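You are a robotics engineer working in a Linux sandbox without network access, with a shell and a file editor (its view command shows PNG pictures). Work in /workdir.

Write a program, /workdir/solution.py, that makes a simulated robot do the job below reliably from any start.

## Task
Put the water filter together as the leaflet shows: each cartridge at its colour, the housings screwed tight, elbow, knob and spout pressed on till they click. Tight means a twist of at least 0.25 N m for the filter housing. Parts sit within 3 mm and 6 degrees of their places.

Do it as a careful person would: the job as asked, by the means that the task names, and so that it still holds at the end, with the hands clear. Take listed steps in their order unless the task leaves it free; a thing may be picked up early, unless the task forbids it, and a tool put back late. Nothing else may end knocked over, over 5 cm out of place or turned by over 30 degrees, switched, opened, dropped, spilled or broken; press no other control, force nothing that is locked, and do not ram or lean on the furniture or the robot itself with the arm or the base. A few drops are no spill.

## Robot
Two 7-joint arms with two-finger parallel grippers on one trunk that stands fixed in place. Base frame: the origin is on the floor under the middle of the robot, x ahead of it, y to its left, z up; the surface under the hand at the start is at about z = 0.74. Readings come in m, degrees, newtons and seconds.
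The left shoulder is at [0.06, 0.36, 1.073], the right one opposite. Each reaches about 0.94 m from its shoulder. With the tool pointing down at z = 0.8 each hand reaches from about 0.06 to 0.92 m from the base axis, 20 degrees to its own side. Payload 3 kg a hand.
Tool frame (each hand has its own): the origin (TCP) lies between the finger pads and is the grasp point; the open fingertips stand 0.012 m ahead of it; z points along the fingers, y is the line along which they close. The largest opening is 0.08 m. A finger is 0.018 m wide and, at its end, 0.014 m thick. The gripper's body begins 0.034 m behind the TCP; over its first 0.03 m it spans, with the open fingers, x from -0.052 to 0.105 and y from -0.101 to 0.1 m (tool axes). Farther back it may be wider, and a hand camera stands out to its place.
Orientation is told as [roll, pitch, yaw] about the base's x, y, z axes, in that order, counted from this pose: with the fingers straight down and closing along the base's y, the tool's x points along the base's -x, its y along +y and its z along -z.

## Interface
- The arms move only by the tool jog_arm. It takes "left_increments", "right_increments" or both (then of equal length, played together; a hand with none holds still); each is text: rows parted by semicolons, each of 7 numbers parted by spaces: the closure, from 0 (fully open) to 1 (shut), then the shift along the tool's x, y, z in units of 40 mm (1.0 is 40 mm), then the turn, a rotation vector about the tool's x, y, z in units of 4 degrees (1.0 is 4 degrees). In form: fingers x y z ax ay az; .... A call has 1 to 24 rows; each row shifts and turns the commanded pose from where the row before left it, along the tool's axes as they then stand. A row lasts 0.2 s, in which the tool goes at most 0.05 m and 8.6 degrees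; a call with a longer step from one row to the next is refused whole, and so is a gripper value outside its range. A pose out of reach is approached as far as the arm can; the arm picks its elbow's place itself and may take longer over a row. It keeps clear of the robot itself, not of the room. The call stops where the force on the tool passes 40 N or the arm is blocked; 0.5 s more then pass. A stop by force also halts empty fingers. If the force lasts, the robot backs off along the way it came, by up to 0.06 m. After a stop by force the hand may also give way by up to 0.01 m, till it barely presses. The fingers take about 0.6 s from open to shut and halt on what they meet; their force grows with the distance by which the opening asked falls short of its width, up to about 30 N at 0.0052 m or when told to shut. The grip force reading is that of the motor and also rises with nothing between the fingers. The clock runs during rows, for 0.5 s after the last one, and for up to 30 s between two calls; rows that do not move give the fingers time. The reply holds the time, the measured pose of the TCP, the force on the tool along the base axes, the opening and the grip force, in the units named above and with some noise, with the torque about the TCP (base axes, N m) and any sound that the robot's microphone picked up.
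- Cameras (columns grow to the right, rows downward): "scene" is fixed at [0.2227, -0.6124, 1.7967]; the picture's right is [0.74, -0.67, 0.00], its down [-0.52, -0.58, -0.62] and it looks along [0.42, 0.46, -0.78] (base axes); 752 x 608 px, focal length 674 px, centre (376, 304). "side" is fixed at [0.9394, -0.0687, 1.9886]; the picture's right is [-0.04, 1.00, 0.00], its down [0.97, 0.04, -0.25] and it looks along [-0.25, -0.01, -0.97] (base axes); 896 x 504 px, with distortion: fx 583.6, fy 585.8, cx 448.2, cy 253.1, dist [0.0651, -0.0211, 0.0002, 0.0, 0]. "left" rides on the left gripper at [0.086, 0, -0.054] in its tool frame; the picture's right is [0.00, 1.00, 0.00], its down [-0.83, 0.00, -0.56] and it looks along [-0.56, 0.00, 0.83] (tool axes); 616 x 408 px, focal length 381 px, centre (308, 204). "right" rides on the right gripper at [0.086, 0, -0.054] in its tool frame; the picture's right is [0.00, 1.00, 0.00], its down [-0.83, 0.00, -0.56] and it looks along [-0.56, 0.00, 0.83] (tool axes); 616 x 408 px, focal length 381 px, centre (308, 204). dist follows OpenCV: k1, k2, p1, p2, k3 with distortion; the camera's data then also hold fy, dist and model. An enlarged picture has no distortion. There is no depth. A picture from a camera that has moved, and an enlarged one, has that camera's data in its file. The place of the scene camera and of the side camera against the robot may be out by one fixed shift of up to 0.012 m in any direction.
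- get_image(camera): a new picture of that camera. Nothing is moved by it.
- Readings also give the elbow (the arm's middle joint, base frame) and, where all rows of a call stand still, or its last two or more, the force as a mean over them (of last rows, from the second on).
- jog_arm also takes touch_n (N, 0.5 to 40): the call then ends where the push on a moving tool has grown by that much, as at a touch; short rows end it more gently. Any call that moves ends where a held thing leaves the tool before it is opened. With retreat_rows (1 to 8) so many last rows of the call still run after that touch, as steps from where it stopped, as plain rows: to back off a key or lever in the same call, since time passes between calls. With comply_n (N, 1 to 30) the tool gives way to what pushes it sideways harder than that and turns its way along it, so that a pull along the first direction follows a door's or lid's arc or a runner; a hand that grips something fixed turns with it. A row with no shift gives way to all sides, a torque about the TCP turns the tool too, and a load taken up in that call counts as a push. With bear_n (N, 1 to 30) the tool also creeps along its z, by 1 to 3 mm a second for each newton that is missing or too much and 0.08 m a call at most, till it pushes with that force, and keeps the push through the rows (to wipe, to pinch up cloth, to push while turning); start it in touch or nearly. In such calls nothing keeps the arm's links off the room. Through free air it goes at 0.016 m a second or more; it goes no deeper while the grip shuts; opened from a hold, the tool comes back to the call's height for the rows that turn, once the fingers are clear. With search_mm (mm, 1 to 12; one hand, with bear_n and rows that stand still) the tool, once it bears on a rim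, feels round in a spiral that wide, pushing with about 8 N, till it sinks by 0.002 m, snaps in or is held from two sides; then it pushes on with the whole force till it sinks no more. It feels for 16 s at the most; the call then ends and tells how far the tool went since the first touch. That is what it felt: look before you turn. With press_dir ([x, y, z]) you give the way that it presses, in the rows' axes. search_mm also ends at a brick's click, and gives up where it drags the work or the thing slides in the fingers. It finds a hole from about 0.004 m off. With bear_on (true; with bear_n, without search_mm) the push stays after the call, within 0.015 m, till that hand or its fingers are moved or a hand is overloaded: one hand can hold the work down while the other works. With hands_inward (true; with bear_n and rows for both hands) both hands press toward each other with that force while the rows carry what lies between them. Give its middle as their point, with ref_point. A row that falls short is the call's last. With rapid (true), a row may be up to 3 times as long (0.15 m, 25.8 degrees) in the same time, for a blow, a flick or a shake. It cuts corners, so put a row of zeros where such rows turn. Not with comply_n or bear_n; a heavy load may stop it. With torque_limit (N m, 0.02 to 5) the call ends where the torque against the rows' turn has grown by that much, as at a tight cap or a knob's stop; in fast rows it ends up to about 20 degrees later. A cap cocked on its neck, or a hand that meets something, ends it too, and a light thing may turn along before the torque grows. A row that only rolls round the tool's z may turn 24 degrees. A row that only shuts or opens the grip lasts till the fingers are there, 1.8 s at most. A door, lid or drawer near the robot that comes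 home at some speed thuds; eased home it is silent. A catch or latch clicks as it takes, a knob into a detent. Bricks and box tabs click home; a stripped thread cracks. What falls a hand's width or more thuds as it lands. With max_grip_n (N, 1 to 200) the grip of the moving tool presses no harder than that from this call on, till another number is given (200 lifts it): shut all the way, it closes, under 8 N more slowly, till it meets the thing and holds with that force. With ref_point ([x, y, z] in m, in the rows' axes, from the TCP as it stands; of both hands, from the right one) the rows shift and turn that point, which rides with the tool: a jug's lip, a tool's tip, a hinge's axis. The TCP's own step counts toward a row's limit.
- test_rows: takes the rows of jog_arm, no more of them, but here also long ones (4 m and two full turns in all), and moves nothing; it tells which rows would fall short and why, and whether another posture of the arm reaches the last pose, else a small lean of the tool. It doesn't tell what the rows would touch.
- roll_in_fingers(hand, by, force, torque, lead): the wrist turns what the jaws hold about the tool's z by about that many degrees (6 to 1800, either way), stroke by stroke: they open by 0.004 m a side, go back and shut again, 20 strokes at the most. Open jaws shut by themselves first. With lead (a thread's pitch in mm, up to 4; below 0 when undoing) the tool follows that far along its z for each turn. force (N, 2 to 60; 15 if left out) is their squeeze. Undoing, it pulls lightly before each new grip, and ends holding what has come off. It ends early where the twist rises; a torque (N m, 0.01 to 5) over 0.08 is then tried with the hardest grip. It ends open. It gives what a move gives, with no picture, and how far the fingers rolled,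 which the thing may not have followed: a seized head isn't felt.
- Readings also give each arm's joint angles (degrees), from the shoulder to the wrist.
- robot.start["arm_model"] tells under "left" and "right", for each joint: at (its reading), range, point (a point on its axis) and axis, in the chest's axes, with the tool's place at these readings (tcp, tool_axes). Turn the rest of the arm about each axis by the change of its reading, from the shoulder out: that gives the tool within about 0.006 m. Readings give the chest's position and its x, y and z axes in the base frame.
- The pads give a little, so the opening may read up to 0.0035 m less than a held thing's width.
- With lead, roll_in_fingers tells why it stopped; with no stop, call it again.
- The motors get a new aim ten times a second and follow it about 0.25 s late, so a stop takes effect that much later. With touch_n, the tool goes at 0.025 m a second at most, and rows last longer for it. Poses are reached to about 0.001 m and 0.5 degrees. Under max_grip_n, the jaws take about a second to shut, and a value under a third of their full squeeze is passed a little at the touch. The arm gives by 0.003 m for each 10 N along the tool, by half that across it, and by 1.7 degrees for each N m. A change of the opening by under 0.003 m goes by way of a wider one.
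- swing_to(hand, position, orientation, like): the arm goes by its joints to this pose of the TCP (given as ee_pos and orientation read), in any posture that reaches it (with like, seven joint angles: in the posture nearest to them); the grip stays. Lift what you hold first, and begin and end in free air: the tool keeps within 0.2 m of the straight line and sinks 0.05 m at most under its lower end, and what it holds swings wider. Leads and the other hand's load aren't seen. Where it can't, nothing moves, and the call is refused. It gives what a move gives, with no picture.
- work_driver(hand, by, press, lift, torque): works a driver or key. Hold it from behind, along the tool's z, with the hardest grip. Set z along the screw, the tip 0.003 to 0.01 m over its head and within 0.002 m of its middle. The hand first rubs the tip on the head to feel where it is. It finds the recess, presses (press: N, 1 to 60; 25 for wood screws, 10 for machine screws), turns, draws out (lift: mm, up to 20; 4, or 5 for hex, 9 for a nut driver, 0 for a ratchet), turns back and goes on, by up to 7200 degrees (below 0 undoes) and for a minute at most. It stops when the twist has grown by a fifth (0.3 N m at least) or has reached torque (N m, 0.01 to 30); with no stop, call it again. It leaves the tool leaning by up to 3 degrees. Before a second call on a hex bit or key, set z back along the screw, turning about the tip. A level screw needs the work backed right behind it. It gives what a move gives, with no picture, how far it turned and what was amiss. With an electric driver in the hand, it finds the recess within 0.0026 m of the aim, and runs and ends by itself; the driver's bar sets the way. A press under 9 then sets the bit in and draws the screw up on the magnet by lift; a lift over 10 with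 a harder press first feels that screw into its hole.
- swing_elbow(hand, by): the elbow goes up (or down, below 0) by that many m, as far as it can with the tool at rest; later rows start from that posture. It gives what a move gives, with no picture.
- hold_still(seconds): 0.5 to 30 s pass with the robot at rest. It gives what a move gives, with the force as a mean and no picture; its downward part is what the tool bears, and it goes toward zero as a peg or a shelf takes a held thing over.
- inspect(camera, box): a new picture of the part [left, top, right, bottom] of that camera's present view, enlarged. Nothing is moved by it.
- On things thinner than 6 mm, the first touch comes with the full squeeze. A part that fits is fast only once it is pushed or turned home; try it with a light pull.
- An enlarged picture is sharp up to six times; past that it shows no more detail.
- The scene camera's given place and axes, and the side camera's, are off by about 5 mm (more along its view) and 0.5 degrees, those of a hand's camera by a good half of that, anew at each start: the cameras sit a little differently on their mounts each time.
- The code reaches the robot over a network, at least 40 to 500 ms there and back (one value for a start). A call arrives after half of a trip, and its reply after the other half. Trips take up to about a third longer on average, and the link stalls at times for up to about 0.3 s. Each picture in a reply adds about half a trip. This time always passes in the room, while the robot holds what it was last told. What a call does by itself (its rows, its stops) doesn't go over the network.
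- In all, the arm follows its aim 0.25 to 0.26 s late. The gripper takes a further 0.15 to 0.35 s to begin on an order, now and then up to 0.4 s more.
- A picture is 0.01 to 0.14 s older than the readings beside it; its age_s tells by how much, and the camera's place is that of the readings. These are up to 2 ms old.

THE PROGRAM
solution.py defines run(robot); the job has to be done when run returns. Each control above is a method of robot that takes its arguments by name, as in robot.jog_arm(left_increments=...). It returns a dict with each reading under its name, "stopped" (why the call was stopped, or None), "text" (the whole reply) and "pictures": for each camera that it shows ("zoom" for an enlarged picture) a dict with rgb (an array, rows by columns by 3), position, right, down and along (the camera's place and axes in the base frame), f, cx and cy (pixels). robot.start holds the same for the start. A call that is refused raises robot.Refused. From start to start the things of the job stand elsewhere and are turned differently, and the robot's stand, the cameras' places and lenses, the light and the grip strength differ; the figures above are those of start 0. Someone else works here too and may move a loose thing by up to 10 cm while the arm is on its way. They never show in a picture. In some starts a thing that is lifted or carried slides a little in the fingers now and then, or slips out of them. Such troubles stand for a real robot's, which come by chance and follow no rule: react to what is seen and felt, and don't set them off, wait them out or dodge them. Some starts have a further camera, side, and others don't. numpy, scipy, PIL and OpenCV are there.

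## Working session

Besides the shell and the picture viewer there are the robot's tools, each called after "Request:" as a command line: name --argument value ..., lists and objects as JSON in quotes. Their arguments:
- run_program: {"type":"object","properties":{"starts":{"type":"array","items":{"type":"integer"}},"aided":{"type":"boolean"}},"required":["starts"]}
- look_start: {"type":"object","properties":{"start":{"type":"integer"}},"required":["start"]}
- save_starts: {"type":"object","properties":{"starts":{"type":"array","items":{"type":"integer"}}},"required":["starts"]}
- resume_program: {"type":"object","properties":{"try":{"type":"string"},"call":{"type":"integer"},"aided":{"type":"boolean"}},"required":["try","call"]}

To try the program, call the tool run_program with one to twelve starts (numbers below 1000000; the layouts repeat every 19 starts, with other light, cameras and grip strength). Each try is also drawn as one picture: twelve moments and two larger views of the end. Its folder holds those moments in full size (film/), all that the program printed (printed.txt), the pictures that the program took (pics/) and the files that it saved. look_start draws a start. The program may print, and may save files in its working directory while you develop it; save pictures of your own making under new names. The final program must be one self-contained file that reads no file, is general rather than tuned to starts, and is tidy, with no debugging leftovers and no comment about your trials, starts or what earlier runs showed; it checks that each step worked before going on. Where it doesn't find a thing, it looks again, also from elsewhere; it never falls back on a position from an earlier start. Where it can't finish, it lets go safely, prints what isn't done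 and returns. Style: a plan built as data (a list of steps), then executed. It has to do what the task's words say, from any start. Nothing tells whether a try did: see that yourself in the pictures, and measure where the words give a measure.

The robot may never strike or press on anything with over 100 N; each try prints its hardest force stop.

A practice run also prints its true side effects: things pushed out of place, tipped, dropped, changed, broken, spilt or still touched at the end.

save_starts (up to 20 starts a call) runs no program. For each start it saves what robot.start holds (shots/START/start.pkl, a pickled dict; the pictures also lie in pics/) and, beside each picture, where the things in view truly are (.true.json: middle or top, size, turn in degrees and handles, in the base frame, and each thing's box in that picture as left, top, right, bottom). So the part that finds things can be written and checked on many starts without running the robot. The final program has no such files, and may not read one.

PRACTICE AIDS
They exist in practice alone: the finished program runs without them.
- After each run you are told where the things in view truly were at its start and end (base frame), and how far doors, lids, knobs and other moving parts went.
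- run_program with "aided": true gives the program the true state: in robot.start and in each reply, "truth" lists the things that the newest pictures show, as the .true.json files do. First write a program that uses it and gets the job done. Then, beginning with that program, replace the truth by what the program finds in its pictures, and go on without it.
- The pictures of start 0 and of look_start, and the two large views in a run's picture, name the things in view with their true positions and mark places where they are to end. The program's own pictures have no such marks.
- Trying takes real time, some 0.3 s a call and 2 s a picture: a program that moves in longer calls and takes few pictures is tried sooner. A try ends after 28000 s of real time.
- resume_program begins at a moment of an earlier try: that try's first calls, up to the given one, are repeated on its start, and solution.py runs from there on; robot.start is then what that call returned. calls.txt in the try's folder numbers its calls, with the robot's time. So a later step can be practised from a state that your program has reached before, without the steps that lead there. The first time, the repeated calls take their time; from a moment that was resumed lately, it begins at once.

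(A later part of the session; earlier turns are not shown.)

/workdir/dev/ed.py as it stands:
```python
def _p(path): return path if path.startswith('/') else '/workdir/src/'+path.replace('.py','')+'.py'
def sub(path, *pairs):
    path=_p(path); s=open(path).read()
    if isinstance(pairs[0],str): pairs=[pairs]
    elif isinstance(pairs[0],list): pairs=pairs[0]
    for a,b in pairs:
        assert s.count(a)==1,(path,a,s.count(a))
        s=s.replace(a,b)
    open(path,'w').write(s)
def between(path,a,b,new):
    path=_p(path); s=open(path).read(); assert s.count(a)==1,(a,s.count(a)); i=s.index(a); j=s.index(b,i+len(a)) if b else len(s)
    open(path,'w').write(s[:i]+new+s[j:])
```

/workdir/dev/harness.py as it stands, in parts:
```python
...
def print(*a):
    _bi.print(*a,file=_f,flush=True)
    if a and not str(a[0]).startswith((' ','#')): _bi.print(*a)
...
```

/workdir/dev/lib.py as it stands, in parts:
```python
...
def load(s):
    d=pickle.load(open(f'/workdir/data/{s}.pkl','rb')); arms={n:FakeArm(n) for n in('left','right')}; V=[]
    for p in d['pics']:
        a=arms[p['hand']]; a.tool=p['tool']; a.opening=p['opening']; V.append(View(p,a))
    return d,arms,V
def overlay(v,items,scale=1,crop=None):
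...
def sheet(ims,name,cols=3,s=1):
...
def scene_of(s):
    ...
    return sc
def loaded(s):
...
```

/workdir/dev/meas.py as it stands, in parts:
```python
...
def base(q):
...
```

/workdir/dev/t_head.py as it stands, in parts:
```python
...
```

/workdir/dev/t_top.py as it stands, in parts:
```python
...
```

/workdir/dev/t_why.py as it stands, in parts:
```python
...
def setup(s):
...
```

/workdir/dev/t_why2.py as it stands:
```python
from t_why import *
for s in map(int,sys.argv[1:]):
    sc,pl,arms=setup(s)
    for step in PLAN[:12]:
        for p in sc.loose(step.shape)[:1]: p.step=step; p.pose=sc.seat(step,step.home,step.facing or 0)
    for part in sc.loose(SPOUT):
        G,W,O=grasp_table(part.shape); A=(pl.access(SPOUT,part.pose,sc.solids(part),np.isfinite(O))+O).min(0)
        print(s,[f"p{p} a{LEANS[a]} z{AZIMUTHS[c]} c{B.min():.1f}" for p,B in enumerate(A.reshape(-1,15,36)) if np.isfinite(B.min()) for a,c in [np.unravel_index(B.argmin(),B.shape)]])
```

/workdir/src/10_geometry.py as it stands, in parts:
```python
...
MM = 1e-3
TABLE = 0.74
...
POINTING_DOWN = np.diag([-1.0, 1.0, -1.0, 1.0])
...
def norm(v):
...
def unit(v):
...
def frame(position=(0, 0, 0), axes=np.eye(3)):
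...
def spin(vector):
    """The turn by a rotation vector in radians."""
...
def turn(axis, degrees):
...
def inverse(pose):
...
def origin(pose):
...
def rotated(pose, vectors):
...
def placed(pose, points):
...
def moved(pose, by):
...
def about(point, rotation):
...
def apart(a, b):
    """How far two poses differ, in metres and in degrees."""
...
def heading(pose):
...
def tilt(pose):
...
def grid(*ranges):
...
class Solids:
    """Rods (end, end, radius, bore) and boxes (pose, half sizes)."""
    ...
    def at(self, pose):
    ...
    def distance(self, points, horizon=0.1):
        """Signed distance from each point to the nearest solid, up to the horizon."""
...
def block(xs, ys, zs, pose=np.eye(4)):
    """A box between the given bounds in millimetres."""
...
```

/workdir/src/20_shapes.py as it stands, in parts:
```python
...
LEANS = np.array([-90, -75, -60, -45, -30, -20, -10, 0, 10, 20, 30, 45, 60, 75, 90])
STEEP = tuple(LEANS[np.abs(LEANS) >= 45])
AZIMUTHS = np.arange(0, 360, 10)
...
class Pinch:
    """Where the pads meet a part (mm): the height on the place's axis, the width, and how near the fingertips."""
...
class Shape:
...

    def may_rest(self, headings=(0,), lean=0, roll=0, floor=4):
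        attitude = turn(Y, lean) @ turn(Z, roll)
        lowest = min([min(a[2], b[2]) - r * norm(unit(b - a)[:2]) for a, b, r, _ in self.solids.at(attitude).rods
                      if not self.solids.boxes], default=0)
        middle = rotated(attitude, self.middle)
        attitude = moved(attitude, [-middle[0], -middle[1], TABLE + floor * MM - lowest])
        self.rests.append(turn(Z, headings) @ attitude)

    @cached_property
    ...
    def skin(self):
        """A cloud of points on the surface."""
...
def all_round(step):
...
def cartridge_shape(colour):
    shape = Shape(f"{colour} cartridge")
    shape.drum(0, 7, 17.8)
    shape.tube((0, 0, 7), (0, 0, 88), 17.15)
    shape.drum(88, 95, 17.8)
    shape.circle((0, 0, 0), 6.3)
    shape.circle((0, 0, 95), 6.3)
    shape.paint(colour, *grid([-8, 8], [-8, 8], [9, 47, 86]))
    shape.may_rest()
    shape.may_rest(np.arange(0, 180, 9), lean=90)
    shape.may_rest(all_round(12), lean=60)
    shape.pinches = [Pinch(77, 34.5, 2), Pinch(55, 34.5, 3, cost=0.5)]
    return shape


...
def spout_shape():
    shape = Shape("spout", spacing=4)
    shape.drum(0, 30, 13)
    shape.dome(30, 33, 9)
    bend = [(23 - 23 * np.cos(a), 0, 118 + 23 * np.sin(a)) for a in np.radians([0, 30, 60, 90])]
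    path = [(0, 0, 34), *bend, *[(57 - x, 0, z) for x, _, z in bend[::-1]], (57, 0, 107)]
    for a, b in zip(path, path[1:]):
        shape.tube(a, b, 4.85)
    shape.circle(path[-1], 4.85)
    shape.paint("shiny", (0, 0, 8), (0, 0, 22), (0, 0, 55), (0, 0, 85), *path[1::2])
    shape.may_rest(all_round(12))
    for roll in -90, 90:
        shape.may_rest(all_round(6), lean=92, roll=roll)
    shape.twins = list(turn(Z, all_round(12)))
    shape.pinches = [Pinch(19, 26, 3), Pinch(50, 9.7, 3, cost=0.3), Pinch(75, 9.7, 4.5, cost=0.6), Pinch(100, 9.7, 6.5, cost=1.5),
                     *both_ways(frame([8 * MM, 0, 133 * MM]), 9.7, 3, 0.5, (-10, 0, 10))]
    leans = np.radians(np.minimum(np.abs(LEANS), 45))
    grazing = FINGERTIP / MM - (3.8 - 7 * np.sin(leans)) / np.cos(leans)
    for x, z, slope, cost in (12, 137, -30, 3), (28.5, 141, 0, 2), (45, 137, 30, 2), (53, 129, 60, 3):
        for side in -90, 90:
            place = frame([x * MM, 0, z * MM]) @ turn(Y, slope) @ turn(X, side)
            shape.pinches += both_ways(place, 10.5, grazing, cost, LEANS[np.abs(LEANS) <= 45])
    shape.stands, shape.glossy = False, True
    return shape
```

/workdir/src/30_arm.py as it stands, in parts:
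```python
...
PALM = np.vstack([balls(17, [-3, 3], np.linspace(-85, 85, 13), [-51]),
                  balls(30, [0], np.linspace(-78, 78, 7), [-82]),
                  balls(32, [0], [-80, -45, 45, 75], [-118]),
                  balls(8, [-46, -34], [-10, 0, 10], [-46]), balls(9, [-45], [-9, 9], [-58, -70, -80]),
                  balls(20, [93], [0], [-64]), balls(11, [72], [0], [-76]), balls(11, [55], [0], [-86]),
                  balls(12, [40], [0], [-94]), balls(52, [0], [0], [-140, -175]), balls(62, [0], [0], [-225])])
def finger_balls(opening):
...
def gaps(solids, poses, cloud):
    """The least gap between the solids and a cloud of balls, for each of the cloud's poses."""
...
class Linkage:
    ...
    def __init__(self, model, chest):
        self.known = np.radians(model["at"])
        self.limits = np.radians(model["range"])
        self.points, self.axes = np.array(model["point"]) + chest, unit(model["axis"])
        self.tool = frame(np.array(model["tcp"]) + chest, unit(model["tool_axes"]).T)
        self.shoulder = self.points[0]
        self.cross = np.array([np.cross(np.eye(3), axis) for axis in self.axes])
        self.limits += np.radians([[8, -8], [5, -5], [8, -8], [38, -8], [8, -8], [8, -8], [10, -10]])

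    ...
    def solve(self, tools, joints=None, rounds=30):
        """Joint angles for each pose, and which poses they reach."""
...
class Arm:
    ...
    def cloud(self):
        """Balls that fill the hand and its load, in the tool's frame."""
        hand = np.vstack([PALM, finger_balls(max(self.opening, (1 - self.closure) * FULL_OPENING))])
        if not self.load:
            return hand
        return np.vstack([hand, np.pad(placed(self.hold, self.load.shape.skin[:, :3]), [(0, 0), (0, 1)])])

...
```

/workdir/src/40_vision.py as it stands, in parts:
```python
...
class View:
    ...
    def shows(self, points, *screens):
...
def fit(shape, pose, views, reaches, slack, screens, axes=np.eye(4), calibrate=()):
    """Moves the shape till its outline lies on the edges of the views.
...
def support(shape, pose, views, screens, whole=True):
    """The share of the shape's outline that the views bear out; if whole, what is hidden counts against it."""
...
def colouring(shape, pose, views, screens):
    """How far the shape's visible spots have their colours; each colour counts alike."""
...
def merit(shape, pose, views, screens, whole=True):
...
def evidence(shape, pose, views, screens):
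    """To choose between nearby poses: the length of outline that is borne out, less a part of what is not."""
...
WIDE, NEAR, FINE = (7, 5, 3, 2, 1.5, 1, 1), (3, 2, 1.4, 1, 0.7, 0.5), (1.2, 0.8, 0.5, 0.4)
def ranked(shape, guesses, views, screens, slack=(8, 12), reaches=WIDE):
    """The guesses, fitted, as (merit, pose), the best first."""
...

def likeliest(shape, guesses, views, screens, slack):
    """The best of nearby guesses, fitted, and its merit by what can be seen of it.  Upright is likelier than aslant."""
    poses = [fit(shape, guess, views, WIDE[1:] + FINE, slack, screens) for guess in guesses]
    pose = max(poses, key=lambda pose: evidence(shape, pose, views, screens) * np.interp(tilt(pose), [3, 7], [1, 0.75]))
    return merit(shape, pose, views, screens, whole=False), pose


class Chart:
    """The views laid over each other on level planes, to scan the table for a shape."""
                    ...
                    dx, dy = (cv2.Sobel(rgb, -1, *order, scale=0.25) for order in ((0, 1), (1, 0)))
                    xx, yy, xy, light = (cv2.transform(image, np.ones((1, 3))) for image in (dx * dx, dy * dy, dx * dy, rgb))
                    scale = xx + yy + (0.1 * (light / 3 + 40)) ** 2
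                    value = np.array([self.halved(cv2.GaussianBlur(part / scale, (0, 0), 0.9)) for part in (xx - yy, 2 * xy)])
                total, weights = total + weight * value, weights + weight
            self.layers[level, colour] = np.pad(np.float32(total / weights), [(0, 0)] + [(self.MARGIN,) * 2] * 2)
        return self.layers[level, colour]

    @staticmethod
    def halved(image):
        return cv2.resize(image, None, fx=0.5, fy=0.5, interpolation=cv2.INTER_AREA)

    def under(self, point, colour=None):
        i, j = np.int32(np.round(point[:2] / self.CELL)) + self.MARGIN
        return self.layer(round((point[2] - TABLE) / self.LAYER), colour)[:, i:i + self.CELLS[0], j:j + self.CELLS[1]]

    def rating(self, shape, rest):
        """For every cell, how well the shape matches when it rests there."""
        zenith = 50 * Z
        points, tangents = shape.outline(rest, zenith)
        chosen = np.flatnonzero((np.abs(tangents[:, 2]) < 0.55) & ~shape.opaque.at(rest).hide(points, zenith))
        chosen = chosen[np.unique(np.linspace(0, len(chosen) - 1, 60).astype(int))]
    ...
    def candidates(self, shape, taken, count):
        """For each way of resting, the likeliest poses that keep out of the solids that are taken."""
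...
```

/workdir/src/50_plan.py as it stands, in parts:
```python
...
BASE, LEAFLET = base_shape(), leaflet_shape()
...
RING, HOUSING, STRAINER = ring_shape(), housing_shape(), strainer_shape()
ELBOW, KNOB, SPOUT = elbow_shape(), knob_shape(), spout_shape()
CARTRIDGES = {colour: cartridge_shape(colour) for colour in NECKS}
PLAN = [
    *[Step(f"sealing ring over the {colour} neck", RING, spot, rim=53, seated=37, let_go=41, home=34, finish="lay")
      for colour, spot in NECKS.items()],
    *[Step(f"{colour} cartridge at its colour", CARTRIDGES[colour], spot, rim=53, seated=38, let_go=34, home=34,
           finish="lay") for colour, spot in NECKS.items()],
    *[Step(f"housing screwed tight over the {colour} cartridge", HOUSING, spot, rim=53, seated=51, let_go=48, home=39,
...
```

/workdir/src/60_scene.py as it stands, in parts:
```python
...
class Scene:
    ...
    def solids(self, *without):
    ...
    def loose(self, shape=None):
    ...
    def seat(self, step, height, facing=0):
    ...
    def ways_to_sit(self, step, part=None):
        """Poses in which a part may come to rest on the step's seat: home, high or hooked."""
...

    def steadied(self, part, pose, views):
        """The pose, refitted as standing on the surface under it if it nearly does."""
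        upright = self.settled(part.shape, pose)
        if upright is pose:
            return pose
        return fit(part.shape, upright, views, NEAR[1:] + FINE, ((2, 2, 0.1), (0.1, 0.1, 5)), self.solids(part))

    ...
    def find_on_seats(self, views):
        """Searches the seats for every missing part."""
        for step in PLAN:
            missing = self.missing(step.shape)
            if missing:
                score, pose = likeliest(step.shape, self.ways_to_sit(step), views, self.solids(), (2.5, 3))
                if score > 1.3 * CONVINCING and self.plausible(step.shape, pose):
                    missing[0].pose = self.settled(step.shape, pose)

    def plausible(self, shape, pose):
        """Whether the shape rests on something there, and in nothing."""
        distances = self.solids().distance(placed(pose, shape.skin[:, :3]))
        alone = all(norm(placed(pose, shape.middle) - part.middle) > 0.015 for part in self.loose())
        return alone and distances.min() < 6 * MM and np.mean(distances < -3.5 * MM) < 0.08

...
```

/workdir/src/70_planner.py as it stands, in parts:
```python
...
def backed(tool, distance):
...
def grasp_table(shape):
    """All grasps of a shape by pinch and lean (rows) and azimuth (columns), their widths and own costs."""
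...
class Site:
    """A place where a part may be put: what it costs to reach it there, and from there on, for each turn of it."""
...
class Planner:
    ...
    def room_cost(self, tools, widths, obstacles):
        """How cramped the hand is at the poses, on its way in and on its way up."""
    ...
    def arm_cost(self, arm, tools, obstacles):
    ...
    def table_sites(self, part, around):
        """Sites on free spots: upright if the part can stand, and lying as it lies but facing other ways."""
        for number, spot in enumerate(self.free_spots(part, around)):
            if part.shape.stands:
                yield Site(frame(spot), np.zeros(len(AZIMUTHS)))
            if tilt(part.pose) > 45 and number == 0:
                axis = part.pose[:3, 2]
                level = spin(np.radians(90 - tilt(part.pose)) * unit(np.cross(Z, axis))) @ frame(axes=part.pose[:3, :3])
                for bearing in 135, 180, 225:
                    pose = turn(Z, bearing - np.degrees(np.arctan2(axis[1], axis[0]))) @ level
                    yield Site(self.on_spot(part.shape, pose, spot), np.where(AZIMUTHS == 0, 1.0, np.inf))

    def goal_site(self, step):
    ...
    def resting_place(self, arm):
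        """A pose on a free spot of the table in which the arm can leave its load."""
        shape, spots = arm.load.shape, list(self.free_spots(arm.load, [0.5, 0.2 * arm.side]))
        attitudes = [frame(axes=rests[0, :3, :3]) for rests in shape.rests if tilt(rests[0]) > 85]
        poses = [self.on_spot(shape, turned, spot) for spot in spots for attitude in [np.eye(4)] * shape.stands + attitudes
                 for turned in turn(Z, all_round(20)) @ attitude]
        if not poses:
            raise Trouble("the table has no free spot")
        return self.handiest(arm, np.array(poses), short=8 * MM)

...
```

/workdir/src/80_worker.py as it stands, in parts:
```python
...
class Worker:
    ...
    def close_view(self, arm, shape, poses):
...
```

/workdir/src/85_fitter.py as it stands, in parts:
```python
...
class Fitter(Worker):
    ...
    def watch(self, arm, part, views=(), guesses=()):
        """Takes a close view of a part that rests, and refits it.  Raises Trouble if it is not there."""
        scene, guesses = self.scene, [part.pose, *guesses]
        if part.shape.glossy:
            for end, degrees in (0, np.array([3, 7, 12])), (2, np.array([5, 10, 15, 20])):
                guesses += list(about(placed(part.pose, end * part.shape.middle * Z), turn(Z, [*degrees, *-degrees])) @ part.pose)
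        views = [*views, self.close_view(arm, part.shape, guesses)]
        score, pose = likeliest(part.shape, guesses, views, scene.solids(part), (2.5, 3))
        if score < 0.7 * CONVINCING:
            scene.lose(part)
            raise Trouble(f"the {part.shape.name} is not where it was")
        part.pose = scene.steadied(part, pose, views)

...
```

```bash
cd /workdir/dev; export OMP_NUM_THREADS=1; cat > /tmp/e1.py <<'EOF'
from ed import *
sub('20_shapes', '''    def may_rest(self, headings=(0,), lean=0, roll=0, floor=4):
        attitude = turn(Y, lean) @ turn(Z, roll)
        lowest = min([min(a[2], b[2]) - r * norm(unit(b - a)[:2]) for a, b, r, _ in self.solids.at(attitude).rods
                      if not self.solids.boxes], default=0)
        middle = rotated(attitude, self.middle)
        attitude = moved(attitude, [-middle[0], -middle[1], TABLE + floor * MM - lowest])
        self.rests.append(turn(Z, headings) @ attitude)
''','''    def on_spot(self, pose, spot):
        """The pose, shifted so that the shape's middle is over the spot and its lowest point as low as it."""
        lowest = min([min(a[2], b[2]) - r * norm(unit(b - a)[:2]) for a, b, r, _ in self.solids.at(pose).rods
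                      if not self.solids.boxes], default=0)
        return moved(pose, spot - np.append(placed(pose, self.middle)[:2], lowest))

    def may_rest(self, headings=(0,), lean=0, roll=0, floor=4):
        attitude = self.on_spot(turn(Y, lean) @ turn(Z, roll), (TABLE + floor * MM) * Z)
        self.rests.append(turn(Z, headings) @ attitude)
''')
sub('20_shapes','''        shape.may_rest(all_round(6), lean=92, roll=roll)''','''        shape.may_rest(all_round(6), lean=94.2, roll=roll, floor=2)''')
sub('70_planner','''    @staticmethod
    def on_spot(shape, attitude, spot):
        under = np.append(placed(attitude, shape.middle)[:2], placed(attitude, shape.skin[:, :3])[:, 2].min())
        return moved(attitude, spot - under)

''','')
sub('70_planner','''                axis = part.pose[:3, 2]
                level = spin(np.radians(90 - tilt(part.pose)) * unit(np.cross(Z, axis))) @ frame(axes=part.pose[:3, :3])
                for bearing in 135, 180, 225:
                    pose = turn(Z, bearing - np.degrees(np.arctan2(axis[1], axis[0]))) @ level
                    yield Site(self.on_spot(part.shape, pose, spot), np.where(AZIMUTHS == 0, 1.0, np.inf))
''','''                lying = self.scene.laid_flat(part)
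                for bearing in 135, 180, 225:
                    pose = turn(Z, bearing - np.degrees(np.arctan2(lying[1, 2], lying[0, 2]))) @ lying
                    yield Site(part.shape.on_spot(pose, spot), np.where(AZIMUTHS == 0, 1.0, np.inf))
''')
sub('70_planner','[self.on_spot(shape, turned, spot)','[shape.on_spot(turned, spot)')
sub('60_scene','''    def steadied(self, part, pose, views):''','''    def laid_flat(self, part):
        """The pose that the part takes when it sinks from its own onto its side on the table."""
        shape, axis = part.shape, part.pose[:3, 2]
        attitudes = np.array([rests[0] for rests in shape.rests if tilt(rests[0]) > 85])
        if len(attitudes) > 1:
            attitudes = turn(Z, heading(part.pose @ inverse(attitudes))) @ attitudes
            attitude = attitudes[apart(attitudes, part.pose)[1].argmin()]
        else:
            attitude = spin(np.radians(90 - tilt(part.pose)) * unit(np.cross(Z, axis))) @ part.pose
        return shape.on_spot(attitude, [*part.middle[:2], self.table])

    def ways_to_lie(self, part):
        """Poses flat on the table to which a part that lies there may have swung or slid."""
        if tilt(part.pose) < 45 or not self.plausible(part.shape, self.laid_flat(part), part):
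            return []
        pose = self.laid_flat(part)
        sideways = unit(np.cross(Z, pose[:3, 2]))
        return [moved(about(placed(pose, 2 * part.shape.middle * Z), turn(Z, swing)) @ pose, slide * MM * sideways)
                for swing, slide in grid(np.arange(-20, 21, 4), [-5, 0, 5])]

    def steadied(self, part, pose, views):''')
sub('60_scene','''    def plausible(self, shape, pose):
        """Whether the shape rests on something there, and in nothing."""
        distances = self.solids().distance(placed(pose, shape.skin[:, :3]))
        alone = all(norm(placed(pose, shape.middle) - part.middle) > 0.015 for part in self.loose())
''','''    def plausible(self, shape, pose, *without):
        """Whether the shape rests on something there, and in nothing."""
        distances = self.solids(*without).distance(placed(pose, shape.skin[:, :3]))
        alone = all(norm(placed(pose, shape.middle) - part.middle) > 0.015 for part in self.loose() if part not in without)
''')
sub('40_vision','''def likeliest(shape, guesses, views, screens, slack):
    """The best of nearby guesses, fitted, and its merit by what can be seen of it.  Upright is likelier than aslant."""
    poses = [fit(shape, guess, views, WIDE[1:] + FINE, slack, screens) for guess in guesses]
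    pose = max(poses, key=lambda pose: evidence(shape, pose, views, screens) * np.interp(tilt(pose), [3, 7], [1, 0.75]))
    return merit(shape, pose, views, screens, whole=False), pose
''','''def likeliest(shape, guesses, views, screens, flat=()):
    """The best of nearby guesses, fitted, and its merit by what can be seen of it.

    The flat ones are kept flat on the table.  They, and upright ones, are likelier than those aslant.
    """
    poses = [fit(shape, guess, views, WIDE[1:] + FINE, (2.5, 3), screens) for guess in guesses]
    odds = [np.interp(tilt(pose), [3, 7], [1, 0.75]) for pose in poses] + [0.9] * len(flat)
    poses += [fit(shape, guess, views, WIDE[1:] + FINE, ((5, 5, 0.3), (0.2, 0.2, 4)), screens) for guess in flat]
    pose = poses[np.argmax(np.multiply(odds, [evidence(shape, pose, views, screens) for pose in poses]))]
    return merit(shape, pose, views, screens, whole=False), pose
''')
sub('60_scene','self.ways_to_sit(step), views, self.solids(), (2.5, 3))','self.ways_to_sit(step), views, self.solids())')
between('85_fitter','''        if part.shape.glossy:
            for end''','''        if score < 0.7''','''        flat = scene.ways_to_lie(part) if part.shape.glossy else []
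        if part.shape.glossy:
            guesses += list(about(origin(part.pose), turn(Z, [-12, -7, -3, 3, 7, 12])) @ part.pose)
        views = [*views, self.close_view(arm, part.shape, guesses + flat)]
        score, pose = likeliest(part.shape, guesses, views, scene.solids(part), flat)
''')
EOF
PYTHONPATH=. python /tmp/e1.py; (python t_head.py spout 021_start1 021_start2 021_start5 | grep -v ' 0 z' > /tmp/a.txt &  python t_head.py spout 021_start10 021_start16 | grep -v ' 0 z'; wait; cat /tmp/a.txt)
```

```text
start10 229 [-0.7 -2.5  2.4] -> [-1.3 -3.1  1.7] 0.72 97.2 95 z759 3.2s
start10 249 [  8.1 -13.   -2.9] -> [ 4.9 -1.9  0.1] 0.62 94.3 94 z755 3.0s
start10 255 [  8.1 -10.4  -4. ] -> [ 5.4  0.7 -0.2] 0.65 94.3 94 z755 3.0s
start10 275 [ -2.  -11.9  -2.4] -> [ 3.6 -2.5 -0.1] 0.64 94.3 94 z755 3.0s
start10 281 [ -2.  -10.4  -1.8] -> [ 3.7 -2.5 -0.1] 0.67 94.3 94 z755 2.9s
start10 306 [ 3.4 -0.4 -3. ] -> [ 2.3 -0.6  0.3] 0.59 94.2 94 z755 2.2s
start16 193 [ 0.6 -3.6  2. ] -> [ 0.4 -3.5  0.8] 0.66 94.3 94 z756 3.7s
start16 212 [ 2.2 -5.2 -6.4] -> [ 3.8 -3.5  0.3] 0.68 94.1 94 z755 3.2s
start16 218 [ 2.8 -5.4 -5.7] -> [ 3.9 -3.6  0.7] 0.67 94.2 94 z756 3.0s
start16 238 [ -3.5 -13.9  -5.2] -> [ 5.8 -3.3  0.6] 0.61 94.2 94 z756 3.4s
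start16 244 [ -1.8 -12.1  -4.3] -> [ 6.3 -3.9  0.6] 0.59 94.2 94 z756 3.6s
start16 263 [ -5.2 -25.7  -3.9] -> [ -1.  -16.7   0.7] 0.33 94.2 94 z756 2.9s
start16 269 [ -5.7 -23.8  -3.2] -> [ -1.5 -16.1   0.6] 0.34 94.2 94 z756 3.4s
start16 289 [ -4.1 -23.4  -3.3] -> [ -0.5 -16.4   0.7] 0.36 94.2 94 z756 3.0s
start16 295 [ -4.9 -23.2  -3.6] -> [ -0.6 -16.3   0.7] 0.35 94.2 94 z756 3.3s
start16 315 [ -4.  -22.8  -3.4] -> [ -0.2 -16.2   0.7] 0.35 94.2 94 z756 3.3s
start16 321 [ -5.8 -23.6  -3.1] -> [  0.8 -14.1   0.6] 0.36 94.2 94 z756 2.5s
start16 341 [ -3.7 -23.5  -4.1] -> [  7.  -13.4   0.7] 0.35 94.2 94 z756 3.1s
start16 347 [ -4.5 -22.7  -5. ] -> [ -0.1 -16.6   0.6] 0.36 94.2 94 z756 3.1s
start16 366 [ -3.9 -22.6  -1. ] -> [ -0.4 -15.7   0.6] 0.35 94.2 94 z756 2.3s
start16 372 [ -3.9 -20.9  -1.8] -> [  6.4 -10.8   0.6] 0.31 94.2 94 z756 3.5s
start16 386 [ 2.7 -2.3  2.3] -> [ 3.  -2.1  0.9] 0.64 94.2 94 z756 2.6s
start1 204 [ 1.9 -3.1  1.5] -> [ 2.2 -2.8  0.2] 0.69 92.0 90 z755 2.8s
start1 223 [ -4.2 -14.8  -3.1] -> [ 4.2 -3.9  0.8] 0.61 94.1 94 z756 2.5s
start1 230 [ -3.8 -11.5  -2.1] -> [ 4.7 -3.9  0.3] 0.55 94.2 94 z755 3.2s
start1 244 [ -1.5 -10.5  -3.2] -> [ 3.  -4.   0.5] 0.62 94.2 94 z756 2.9s
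start1 263 [ 0.4 -6.7 -3.9] -> [ 1.8 -4.1  0.3] 0.6 94.3 94 z756 2.9s
start1 269 [ 1.3 -5.5 -3. ] -> [ 2.  -1.8 -4. ] 0.64 93.5 94 z750 3.0s
start1 286 [ 2.  -1.8 -4. ] -> [ 1.7 -2.3  0.5] 0.63 94.2 94 z756 3.5s
start1 305 [ 2.5 -3.7  3.4] -> [ 2.4 -3.   0.2] 0.67 94.3 94 z755 3.5s
start1 311 [ 2.3 -2.6  1.9] -> [ 1.7 -2.   0.5] 0.64 94.1 94 z756 2.1s
start2 187 [ 2.  -1.8  1.9] -> [ 2.8 -1.9  0.9] 0.53 91.6 90 z754 3.4s
start2 202 [ 2.8 -1.9  0.9] -> [ 2.8 -2.   0.4] 0.65 90.9 90 z754 3.0s
start2 221 [ 6.1 -8.5 -1.8] -> [6.1 0.  0.7] 0.65 94.2 94 z756 2.6s
start2 227 [ 5.3 -7.2 -1.3] -> [4.6 0.5 0.2] 0.65 94.2 94 z755 3.3s
start2 246 [ 5.1 -5.7  0.9] -> [4.3 0.9 0.7] 0.67 94.2 94 z756 3.4s
start2 252 [ 6.3 -4.7 -0. ] -> [2.6 0.8 0.4] 0.69 94.0 94 z755 2.5s
start2 266 [ 3.2  0.5 -3.2] -> [1.7 0.4 0.8] 0.66 94.2 94 z756 2.7s
start5 188 [ 4.7  2.4 -3.2] -> [2.5 1.  0.8] 0.77 94.4 95 z758 2.8s
start5 207 [ 3.9 -0.1  0.1] -> [ 2.9 -0.9  0.7] 0.7 94.0 94 z756 3.3s
start5 214 [ 4.1 -0.6 -2.6] -> [ 1.6 -0.9  1. ] 0.78 94.2 94 z756 1.8s
```

```bash
cd /workdir/dev; export OMP_NUM_THREADS=1; grep -A3 '# probe' ../runs/021_start1/log.txt | cut -c1-600 | head -12; cat > /tmp/t.py <<'EOF'
from t_why import *
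sc,pl,arms=setup(1); L=arms[1].linkage; st=arms[1].robot.start
print(np.array(st['arm_model']['right']['range']))
for m2,m4 in (5,38),(2,38),(2,30),(1,30),(2,26),(0,26),(0,20),(2,20):
    L.limits=np.radians(np.array(st['arm_model']['right']['range'])+[[8,-8],[m2,-m2],[8,-8],[m4,-8],[8,-8],[8,-8],[10,-10]])
    o=[]
    for lean in 45,0:
        xs=np.arange(.82,.98,.002); T=np.array([frame([x,-.36,.75])@turn(Y,-lean)@POINTING_DOWN for x in xs]); j,ok=L.solve(T); i=np.flatnonzero(ok).max()
        o+=[round(xs[i],3),np.degrees(j[i]).round()]
    print(m2,m4,*o)
EOF
PYTHONPATH=. python /tmp/t.py; python t_why3.py 0
```

```text
# probe 45 right hand would fall short: row 10, 11, 12, 13, 14 (row 10: joint 2 at its end (1 is at the shoulder); short by 0.005 m and 0.0 degrees; no clear posture reaches the last pose from here)
# probe 0 right hand would fall short: row 9, 10, 11, 12, 13, 14 (row 9: the arm is stretched; short by 0.005 m and 0.0 degrees; no clear posture reaches the last pose from here; it does with the tool turned by [0.0, -30.0, 0.0] degrees about the base axes)
   1 t1 jog_a l (1, '0.00')  [ 512.8  156.7 1026.9] [0.0, 0.0, 0.0] F [0.32, 0.34, -0.03] M [-0.02, 0.01, -0.01] w 0.08 
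   2 t3 swing l   [ 349.4  399.7 1123.1] [-0.2, -0.1, -0.1] F [0.4, 0.7, 0.4] M [0.04, 0.04, 0.01] w 0.08 
   3 t4 jog_a r (1, '0.00')  [ 526.8 -297.9 1073.1] [0.0, 0.0, 0.0] F [0.11, -0.09, -0.09] M [-0.01, 0.02, -0.01] w 0.08 
hook [ 937.3 -249.4  751. ] table 0.7411051067381177 leaflet [940.4 -22.8 742.4]
p18 a-45 table 8.9/42/20/38 leaf 34.4/80/38/38 board -4.6/20/12/38 [inf] [0.5]
p19 a45 table 8.9/42/-9/38 leaf 34.4/80/38/38 board -4.6/20/-17/38 [inf] [0.4]Traceback (most recent call last):
  File "/tmp/t.py", line 1, in <module>
    from t_why import *
  File "/workdir/dev/t_why.py", line 1, in <module>
    from lib import *
  File "/workdir/dev/lib.py", line 2, in <module>
    for _f in sorted(glob.glob('/workdir/src/*.py')): exec(compile(open(_f).read(),_f,'exec'))
                                                      ~~~~^^^^^^^^^^^^^^^^^^^^^^^^^^^^^^^^^^^^
  File "/workdir/src/10_geometry.py", line 13, in <module>
    import cv2
ModuleNotFoundError: No module named 'cv2'
```

```bash
cd /workdir/dev; export OMP_NUM_THREADS=1; python - < /tmp/t.py; python t_top.py 0 8 13 15 5 9
```

```text
[[-164.  164.]
 [ -99.   99.]
 [-164.  164.]
 [   6.  174.]
 [-164.  164.]
 [ -33.  179.]
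 [-209.  119.]]
5 38 0.938 [ 0. 85. -0. 45. -0.  5.  0.] 0.848 [ 0. 74. -0. 46.  0. 60.  0.]
2 38 0.938 [ 0. 85. -0. 45. -0.  5.  0.] 0.848 [ 0. 74. -0. 46.  0. 60.  0.]
2 30 0.944 [ 0. 89. -0. 37. -0.  9.  0.] 0.854 [ 0. 78. -0. 39.  0. 63.  0.]
1 30 0.944 [ 0. 89. -0. 37. -0.  9.  0.] 0.854 [ 0. 78. -0. 39.  0. 63.  0.]
2 26 0.946 [ 0. 91. -0. 33. -0. 11.  0.] 0.856 [ 0. 80. -0. 35.  0. 65.  0.]
0 26 0.946 [ 0. 91. -0. 33. -0. 11.  0.] 0.856 [ 0. 80. -0. 35.  0. 65.  0.]
0 20 0.946 [ 0. 91. -0. 33. -0. 11.  0.] 0.858 [ 0. 84. -0. 28.  0. 68.  0.]
2 20 0.946 [ 0. 91. -0. 33. -0. 11.  0.] 0.858 [ 0. 84. -0. 28.  0. 68.  0.]
```

View /workdir/view/top.png

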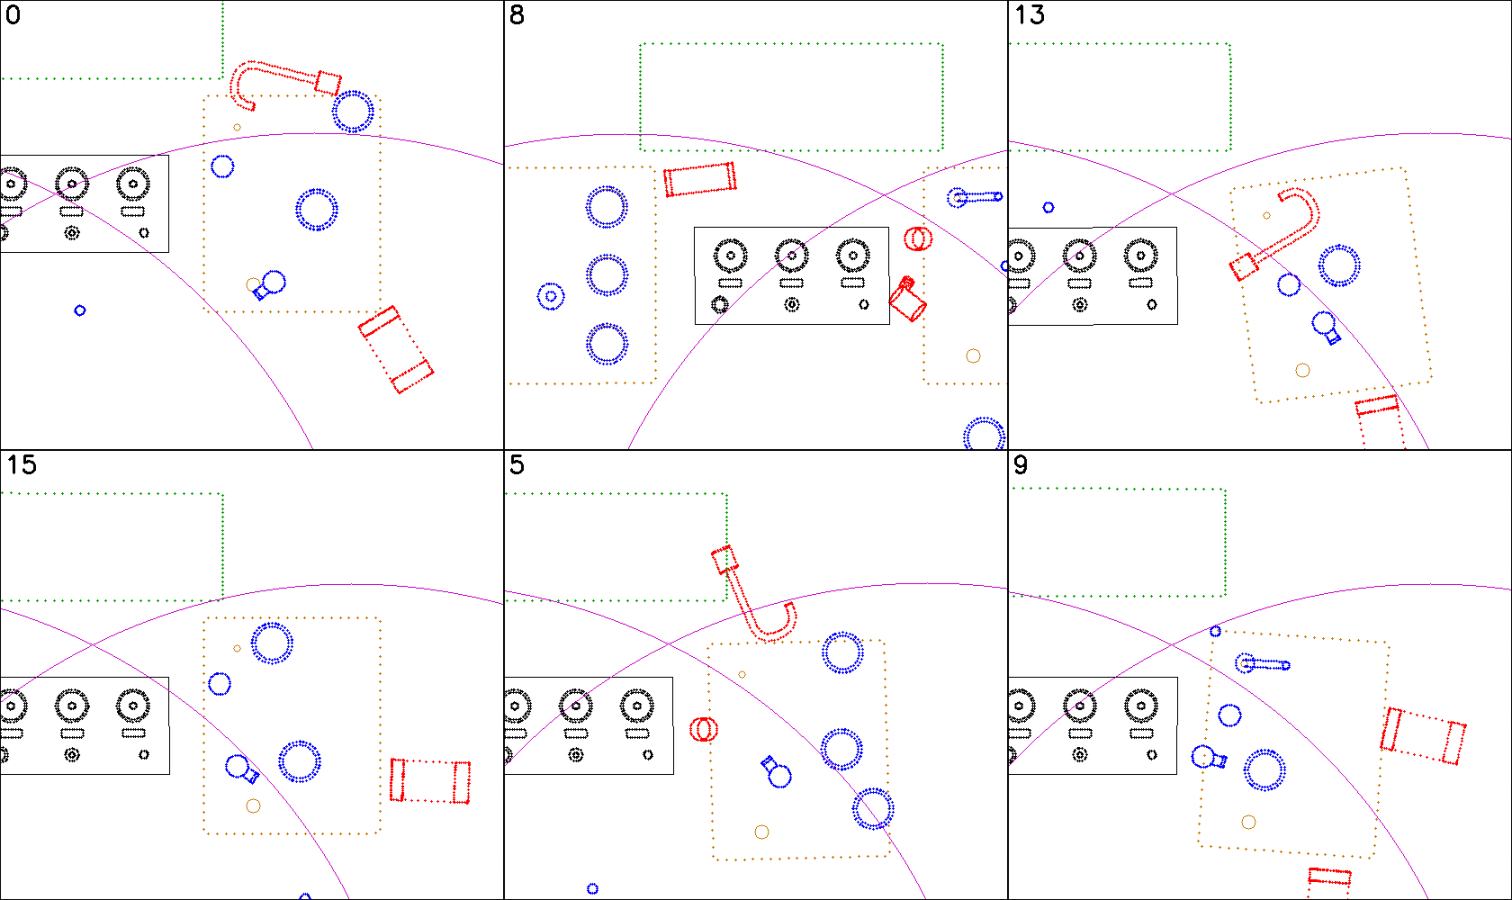

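```bash
cd /workdir/dev; export OMP_NUM_THREADS=1; python - <<'EOF'
from ed import *
sub('30_arm','[38, -8]','[28, -8]')
sub('30_arm','''        return np.vstack([hand, np.pad(placed(self.hold, self.load.shape.skin[:, :3]), [(0, 0), (0, 1)])])''',
'''        skin = placed(self.hold, self.load.shape.skin[:, :3])
        droop = 0.7 * np.maximum(norm(rotated(self.tool, skin)[:, :2]) - 0.07, 0)
        return np.vstack([hand, np.column_stack([skin, droop])])''')
sub('30_arm','''"""Balls that fill the hand and its load, in the tool's frame."""''','''"""Balls that fill the hand and its load, in the tool's frame.  What juts far out may droop."""''')
sub('60_scene','np.arange(-20, 21, 4)','np.arange(-28, 29, 4)')
EOF
python t_why3.py 0;  python t_why2.py 0 5; python t_why.py 8:white
python - <<'EOF'
import json,glob
for s in 0,8,13,15:
    T={}
    for f in glob.glob(f'/workdir/shots/{s}/pics/*.true.json'):
        d=json.load(open(f))
        for t in (d if isinstance(d,list) else d.get('things',[])): T[t['name']+str([round(x,2) for x in t['centre']])]=t
    for k,t in T.items():
        if any(n in k for n in('spout','housing','leaflet','base')) or s==8 and 'sedim' in k: print(s,{a:b for a,b in t.items() if a!='box'})
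EOF
```

```text
hook [ 937.3 -249.4  751. ] table 0.7411051067381177 leaflet [940.4 -22.8 742.4]
p10 a-45 table 6.6/39/17/38 leaf -2.9/35/29/38 board 6.3/29/-2/38 [inf] [0.4]
p11 a45 table 6.6/39/-12/38 leaf -2.9/35/29/38 board 6.3/29/-20/38 [inf] [0.4]
p14 a-30 table 8.9/49/36/38 leaf 14.6/60/14/38 board 1.5/37/12/38 [0.8] [0.4]
p15 a30 table 8.9/49/20/38 leaf 14.6/60/38/38 board 1.5/37/13/38 [0.8] [0.2]
p18 a-45 table 8.9/42/20/38 leaf 34.4/80/38/38 board -4.6/20/12/38 [inf] [0.4]
p19 a45 table 8.9/42/-9/38 leaf 34.4/80/38/38 board -4.6/20/-17/38 [inf] [0.2]
0 ['p14 a-30 z0 c3.4', 'p15 a30 z0 c3.1']
5 ['p3 a-75 z90 c2.8', 'p18 a10 z0 c3.5', 'p19 a-10 z0 c3.5']
8 white cartridge base [666.9 128.  740.2] origin [806.2 208.8 757.2] bearing 97 tilt 90 y_up 0.0 room 0 reach [0 0] ok [0 0]
     []
0 {'name': 'filter housing', 'centre': [0.565, -0.472, 0.767], 'size': [0.056, 0.056, 0.108], 'yaw': 121.0, 'tilt': 90, 'foot_top_z': [0.727, 0.807]}
0 {'name': 'filter housing', 'centre': [0.759, -0.362, 0.802], 'size': [0.056, 0.056, 0.108], 'yaw': 155.0, 'tilt': 0, 'foot_top_z': [0.748, 0.856]}
0 {'name': 'filter housing', 'centre': [0.895, -0.412, 0.802], 'size': [0.056, 0.056, 0.108], 'yaw': -31.0, 'tilt': 0, 'foot_top_z': [0.748, 0.856]}
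0 {'name': 'swivel spout', 'centre': [0.927, -0.315, 0.753], 'size': [0.074, 0.026, 0.147], 'yaw': 164.0, 'tilt': 95, 'foot_top_z': [0.727, 0.779]}
8 {'name': 'sediment cartridge', 'centre': [0.8, 0.256, 0.757], 'size': [0.036, 0.036, 0.095], 'yaw': -173.0, 'tilt': 90, 'foot_top_z': [0.735, 0.779]}
8 {'name': 'filter housing', 'centre': [0.442, -0.14, 0.794], 'size': [0.056, 0.056, 0.108], 'yaw': -4.0, 'tilt': 0, 'foot_top_z': [0.74, 0.848]}
8 {'name': 'filter housing', 'centre': [0.667, -0.237, 0.802], 'size': [0.056, 0.056, 0.108], 'yaw': 90.0, 'tilt': 0, 'foot_top_z': [0.748, 0.856]}
8 {'name': 'filter housing', 'centre': [0.756, -0.28, 0.802], 'size': [0.056, 0.056, 0.108], 'yaw': 14.0, 'tilt': 0, 'foot_top_z': [0.748, 0.856]}
8 {'name': 'swivel spout', 'centre': [0.775, -0.126, 0.821], 'size': [0.074, 0.026, 0.147], 'yaw': -90.0, 'tilt': 0, 'foot_top_z': [0.748, 0.895]}
8 {'name': 'housing board', 'centre': [0.667, -0.177, 0.754], 'size': [0.245, 0.3, 0.028], 'yaw': -90.0, 'tilt': 0, 'foot_top_z': [0.74, 0.768]}
8 {'name': 'water filter base', 'centre': [0.667, 0.128, 0.768], 'size': [0.27, 0.135, 0.056], 'yaw': -90.0, 'tilt': 0, 'foot_top_z': [0.74, 0.796]}
13 {'name': 'filter housing', 'centre': [0.442, -0.293, 0.768], 'size': [0.056, 0.056, 0.108], 'yaw': -80.0, 'tilt': 90, 'foot_top_z': [0.731, 0.805]}
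13 {'name': 'filter housing', 'centre': [0.681, -0.233, 0.802], 'size': [0.056, 0.056, 0.108], 'yaw': -32.0, 'tilt': 0, 'foot_top_z': [0.748, 0.856]}
13 {'name': 'filter housing', 'centre': [0.745, -0.416, 0.767], 'size': [0.056, 0.056, 0.108], 'yaw': -162.0, 'tilt': 90, 'foot_top_z': [0.733, 0.801]}
13 {'name': 'swivel spout', 'centre': [0.729, -0.138, 0.758], 'size': [0.074, 0.026, 0.147], 'yaw': 30.0, 'tilt': 94, 'foot_top_z': [0.739, 0.776]}
13 {'name': 'housing board', 'centre': [0.654, -0.22, 0.754], 'size': [0.245, 0.3, 0.028], 'yaw': -83.0, 'tilt': 0, 'foot_top_z': [0.74, 0.768]}
13 {'name': 'water filter base', 'centre': [0.667, 0.128, 0.768], 'size': [0.27, 0.135, 0.056], 'yaw': -90.0, 'tilt': 0, 'foot_top_z': [0.74, 0.796]}
15 {'name': 'filter housing', 'centre': [0.59, -0.469, 0.767], 'size': [0.056, 0.056, 0.108], 'yaw': 178.0, 'tilt': 90, 'foot_top_z': [0.733, 0.801]}
15 {'name': 'filter housing', 'centre': [0.617, -0.288, 0.802], 'size': [0.056, 0.056, 0.108], 'yaw': 170.0, 'tilt': 0, 'foot_top_z': [0.748, 0.856]}
15 {'name': 'filter housing', 'centre': [0.781, -0.25, 0.802], 'size': [0.056, 0.056, 0.108], 'yaw': 155.0, 'tilt': 0, 'foot_top_z': [0.748, 0.856]}
15 {'name': 'swivel spout', 'centre': [0.87, -0.211, 0.751], 'size': [0.074, 0.026, 0.147], 'yaw': -50.0, 'tilt': 89, 'foot_top_z': [0.73, 0.773]}
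15 {'name': 'housing board', 'centre': [0.667, -0.277, 0.754], 'size': [0.245, 0.3, 0.028], 'yaw': -90.0, 'tilt': 0, 'foot_top_z': [0.74, 0.768]}
15 {'name': 'water filter base', 'centre': [0.667, 0.028, 0.768], 'size': [0.27, 0.135, 0.056], 'yaw': -90.0, 'tilt': 0, 'foot_top_z': [0.74, 0.796]}
```

```bash
cd /workdir/dev; export OMP_NUM_THREADS=1; python - <<'EOF'
from ed import *
sub('20_shapes','Pinch(55, 34.5, 3, cost=0.5)]','Pinch(55, 34.5, 3, cost=0.5), Pinch(78, 34.5, 8, cost=2.5, leans=STEEP)]')
EOF
python t_why.py 8:white; cat > t_why4.py <<'EOF'
from t_why import *
sc,pl,arms=setup(8)
for step in PLAN[:3]:
    for p in sc.loose(step.shape)[:1]: p.step=step; p.pose=sc.seat(step,step.home,step.facing or 0)
sh=CARTRIDGES['white']; part=sc.loose(sh)[0]; G,W,O=grasp_table(sh); ob=sc.solids(part)
things={'table':sc.room,'leaf':LEAFLET.solids.at(sc.leaflet.pose),'base':BASE.solids.at(sc.base.pose),'all':ob}
print(origin(sc.leaflet.pose)*1e3)
for r,c in zip(*np.nonzero(np.isfinite(O))):
    t=part.pose@G[r,c]
    if r//15!=2 or t[2,2]>-.8 or t[0,2]<0.1: continue
    print(f'p{r//15} a{LEANS[r%15]} t{180-tilt(t):.0f}',' '.join(f"{k} {gaps(o,t,finger_balls(.0465))*1e3:.1f}/{gaps(o,backed(t,.045),finger_balls(.08))*1e3:.0f}/{gaps(o,t,PALM)*1e3:.0f}/{gaps(o,moved(t,.07*Z),PALM)*1e3:.0f}" for k,o in things.items()),pl.room_cost(t[None],np.array([.0345]),ob),pl.arm_cost(arms[0],t[None],ob)[0])
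EOF
python t_why4.py
```

```text
8 white cartridge base [666.9 128.  740.2] origin [806.2 208.8 757.2] bearing 97 tilt 90 y_up 0.0 room 2 reach [2 0] ok [2 0]
     ['p2 a-75 z160 c5.6', 'p2 a75 z340 c5.6']
[840.7 128.4 742.3]
p2 a-90 t30 table -3.8/27/9/38 leaf 20.6/54/37/38 base 10.3/6/-9/38 all -3.8/6/-9/38 [inf] [0.5]
p2 a-90 t20 table 1.5/38/27/38 leaf 14.7/43/19/38 base 11.8/9/-4/38 all 1.5/9/-4/38 [inf] [0.2]
p2 a-90 t10 table 7.2/49/38/38 leaf 9.2/31/1/36 base 15.8/18/11/38 all 7.2/18/1/36 [inf] [0.]
p2 a-75 t33 table -5.1/24/6/38 leaf 19.8/54/37/38 base 16.9/18/6/38 all -5.1/18/6/38 [inf] [0.6]
p2 a-75 t25 table 0.1/35/24/38 leaf 14.0/43/19/38 base 18.0/19/8/38 all 0.1/19/8/38 [1.9] [0.3]
p2 a-75 t18 table 5.7/46/38/38 leaf 8.8/32/2/37 base 21.1/25/18/38 all 5.7/25/2/37 [inf] [0.]
p2 a-60 t36 table -1.2/30/12/38 leaf 12.7/39/15/38 base 25.2/30/21/38 all -1.2/25/-8/38 [inf] [0.3]
p2 a-60 t31 table 4.4/40/13/38 leaf 7.6/29/-1/34 base 26.4/33/27/38 all 4.4/29/-7/34 [inf] [0.2]
p2 a60 t36 table -1.2/30/18/38 leaf 12.7/39/15/38 base 25.2/30/21/38 all -1.2/25/12/38 [inf] [0.3]
p2 a60 t31 table 4.4/40/31/38 leaf 7.6/29/-1/34 base 26.4/33/27/38 all 4.4/29/-1/34 [inf] [0.2]
p2 a75 t33 table -5.1/24/6/38 leaf 19.8/54/37/38 base 16.9/18/6/38 all -5.1/18/6/38 [inf] [0.6]
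p2 a75 t25 table 0.1/35/24/38 leaf 14.0/43/19/38 base 18.0/19/8/38 all 0.1/19/8/38 [1.9] [0.3]
p2 a75 t18 table 5.7/46/38/38 leaf 8.8/32/2/37 base 21.1/25/18/38 all 5.7/25/2/37 [inf] [0.]
p2 a90 t30 table -3.8/27/9/38 leaf 20.6/54/37/38 base 10.3/6/-9/38 all -3.8/6/-9/38 [inf] [1.]
p2 a90 t20 table 1.5/38/27/38 leaf 14.7/43/19/38 base 11.8/9/-4/38 all 1.5/9/-4/38 [inf] [0.7]
p2 a90 t10 table 7.2/49/38/38 leaf 9.2/31/1/36 base 15.8/18/11/38 all 7.2/18/1/36 [inf] [0.3]
```

```bash
cd /workdir/dev; export OMP_NUM_THREADS=1; python - <<'EOF'
from ed import *
sub('20_shapes','Pinch(55, 34.5, 3, cost=0.5), Pinch(78, 34.5, 8, cost=2.5, leans=STEEP)]','''Pinch(55, 34.5, 3, cost=0.5),
                     *[Pinch(78, 34.5, 8, cost=2.5, place=turn(Z, phase), leans=STEEP) for phase in (0, 5)]]''')
EOF
python t_why.py 8:white; cat > t_miss.py <<'EOF'
from lib import *
ims=[]
for s,shape,c in (13,HOUSING,[0.745,-0.416,0.767]),(15,SPOUT,[0.87,-0.211,0.751]):
    d,arms,V=loaded(s); sc=scene_of(s); W=[V[i] for i in(0,3,4,5,6,7,8,11,12,13,14,15)]
    G=[moved(r,np.array([c[0],c[1],0])) for rests in shape.rests[1:] for r in rests]
    R=ranked(shape,G,W,sc.solids()); m,p=R[0]
    print(s,[round(x[0],2) for x in R[:6]],placed(p,shape.middle)*1e3,tilt(p),'sup',support(shape,p,W,sc.solids()),support(shape,p,W,sc.solids(),False),'col',colouring(shape,p,W,sc.solids()),sc.plausible(shape,p))
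    C=list(Chart(W).candidates(shape,sc.solids()+Solids(boxes=[block((-900, 900), (-1400, -630), (-50, 300), sc.base.pose)]),4))
    print('  cands',[(placed(g,shape.middle)[:2]*1e3).round().tolist() for g in C])
    print('  ranked',[(round(a,2),(placed(g,shape.middle)[:2]*1e3).round().tolist()) for a,g in ranked(shape,C,W,sc.solids())[:5]])
    use=sorted(W,key=lambda v:-v.shows(placed(p,shape.skin[:,:3]),sc.solids()).mean())[:4]
    ims+=[overlay(v,[(shape,p)],2,(np.array(c),380)) for v in use]
sheet(ims,'miss.png',cols=4)
EOF
python t_miss.py
```

```text
8 white cartridge base [666.9 128.  740.2] origin [806.2 208.8 757.2] bearing 97 tilt 90 y_up 0.0 room 7 reach [7 0] ok [7 0]
     ['p3 a-75 z160 c4.5', 'p3 a75 z340 c4.5', 'p3 a60 z340 c5.0', 'p2 a-75 z160 c5.6', 'p2 a75 z340 c5.6', 'p3 a-90 z160 c6.0', 'p3 a90 z340 c6.4']
13 [np.float64(0.36), np.float64(0.36), np.float64(0.36), np.float64(0.36), np.float64(0.36), np.float64(0.27)] [ 745.2 -415.9  768.2] 90.55056720961488 sup 0.47054100443003594 0.4854492342733638 col 0.5787978085604581 True
  cands [[860.0, 304.0], [744.0, 360.0], [764.0, -172.0], [876.0, 264.0], [876.0, 244.0], [892.0, -8.0], [444.0, -296.0]]
  ranked [(np.float64(0.1), [871.0, 239.0]), (np.float64(0.1), [855.0, 303.0]), (np.float64(0.08), [878.0, 266.0]), (np.float64(0.08), [744.0, 360.0]), (np.float64(0.06), [761.0, -171.0])]
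15 [np.float64(0.36), np.float64(0.36), np.float64(0.36), np.float64(0.34), np.float64(0.24), np.float64(0.24)] [ 870.9 -210.1  753.9] 88.90695235519402 sup 0.36739425626710415 0.4979826086529073 col 0.9767441860465116 True
  cands [[588.0, 4.0], [588.0, -4.0], [380.0, 344.0], [532.0, 20.0], [864.0, 180.0], [868.0, -68.0], [808.0, -76.0], [816.0, -80.0], [808.0, 136.0], [856.0, -112.0], [764.0, -120.0], [808.0, 140.0]]
  ranked [(np.float64(0.21), [812.0, 147.0]), (np.float64(0.16), [816.0, -90.0]), (np.float64(0.15), [383.0, 339.0]), (np.float64(0.15), [771.0, -128.0]), (np.float64(0.14), [593.0, 4.0])]
```

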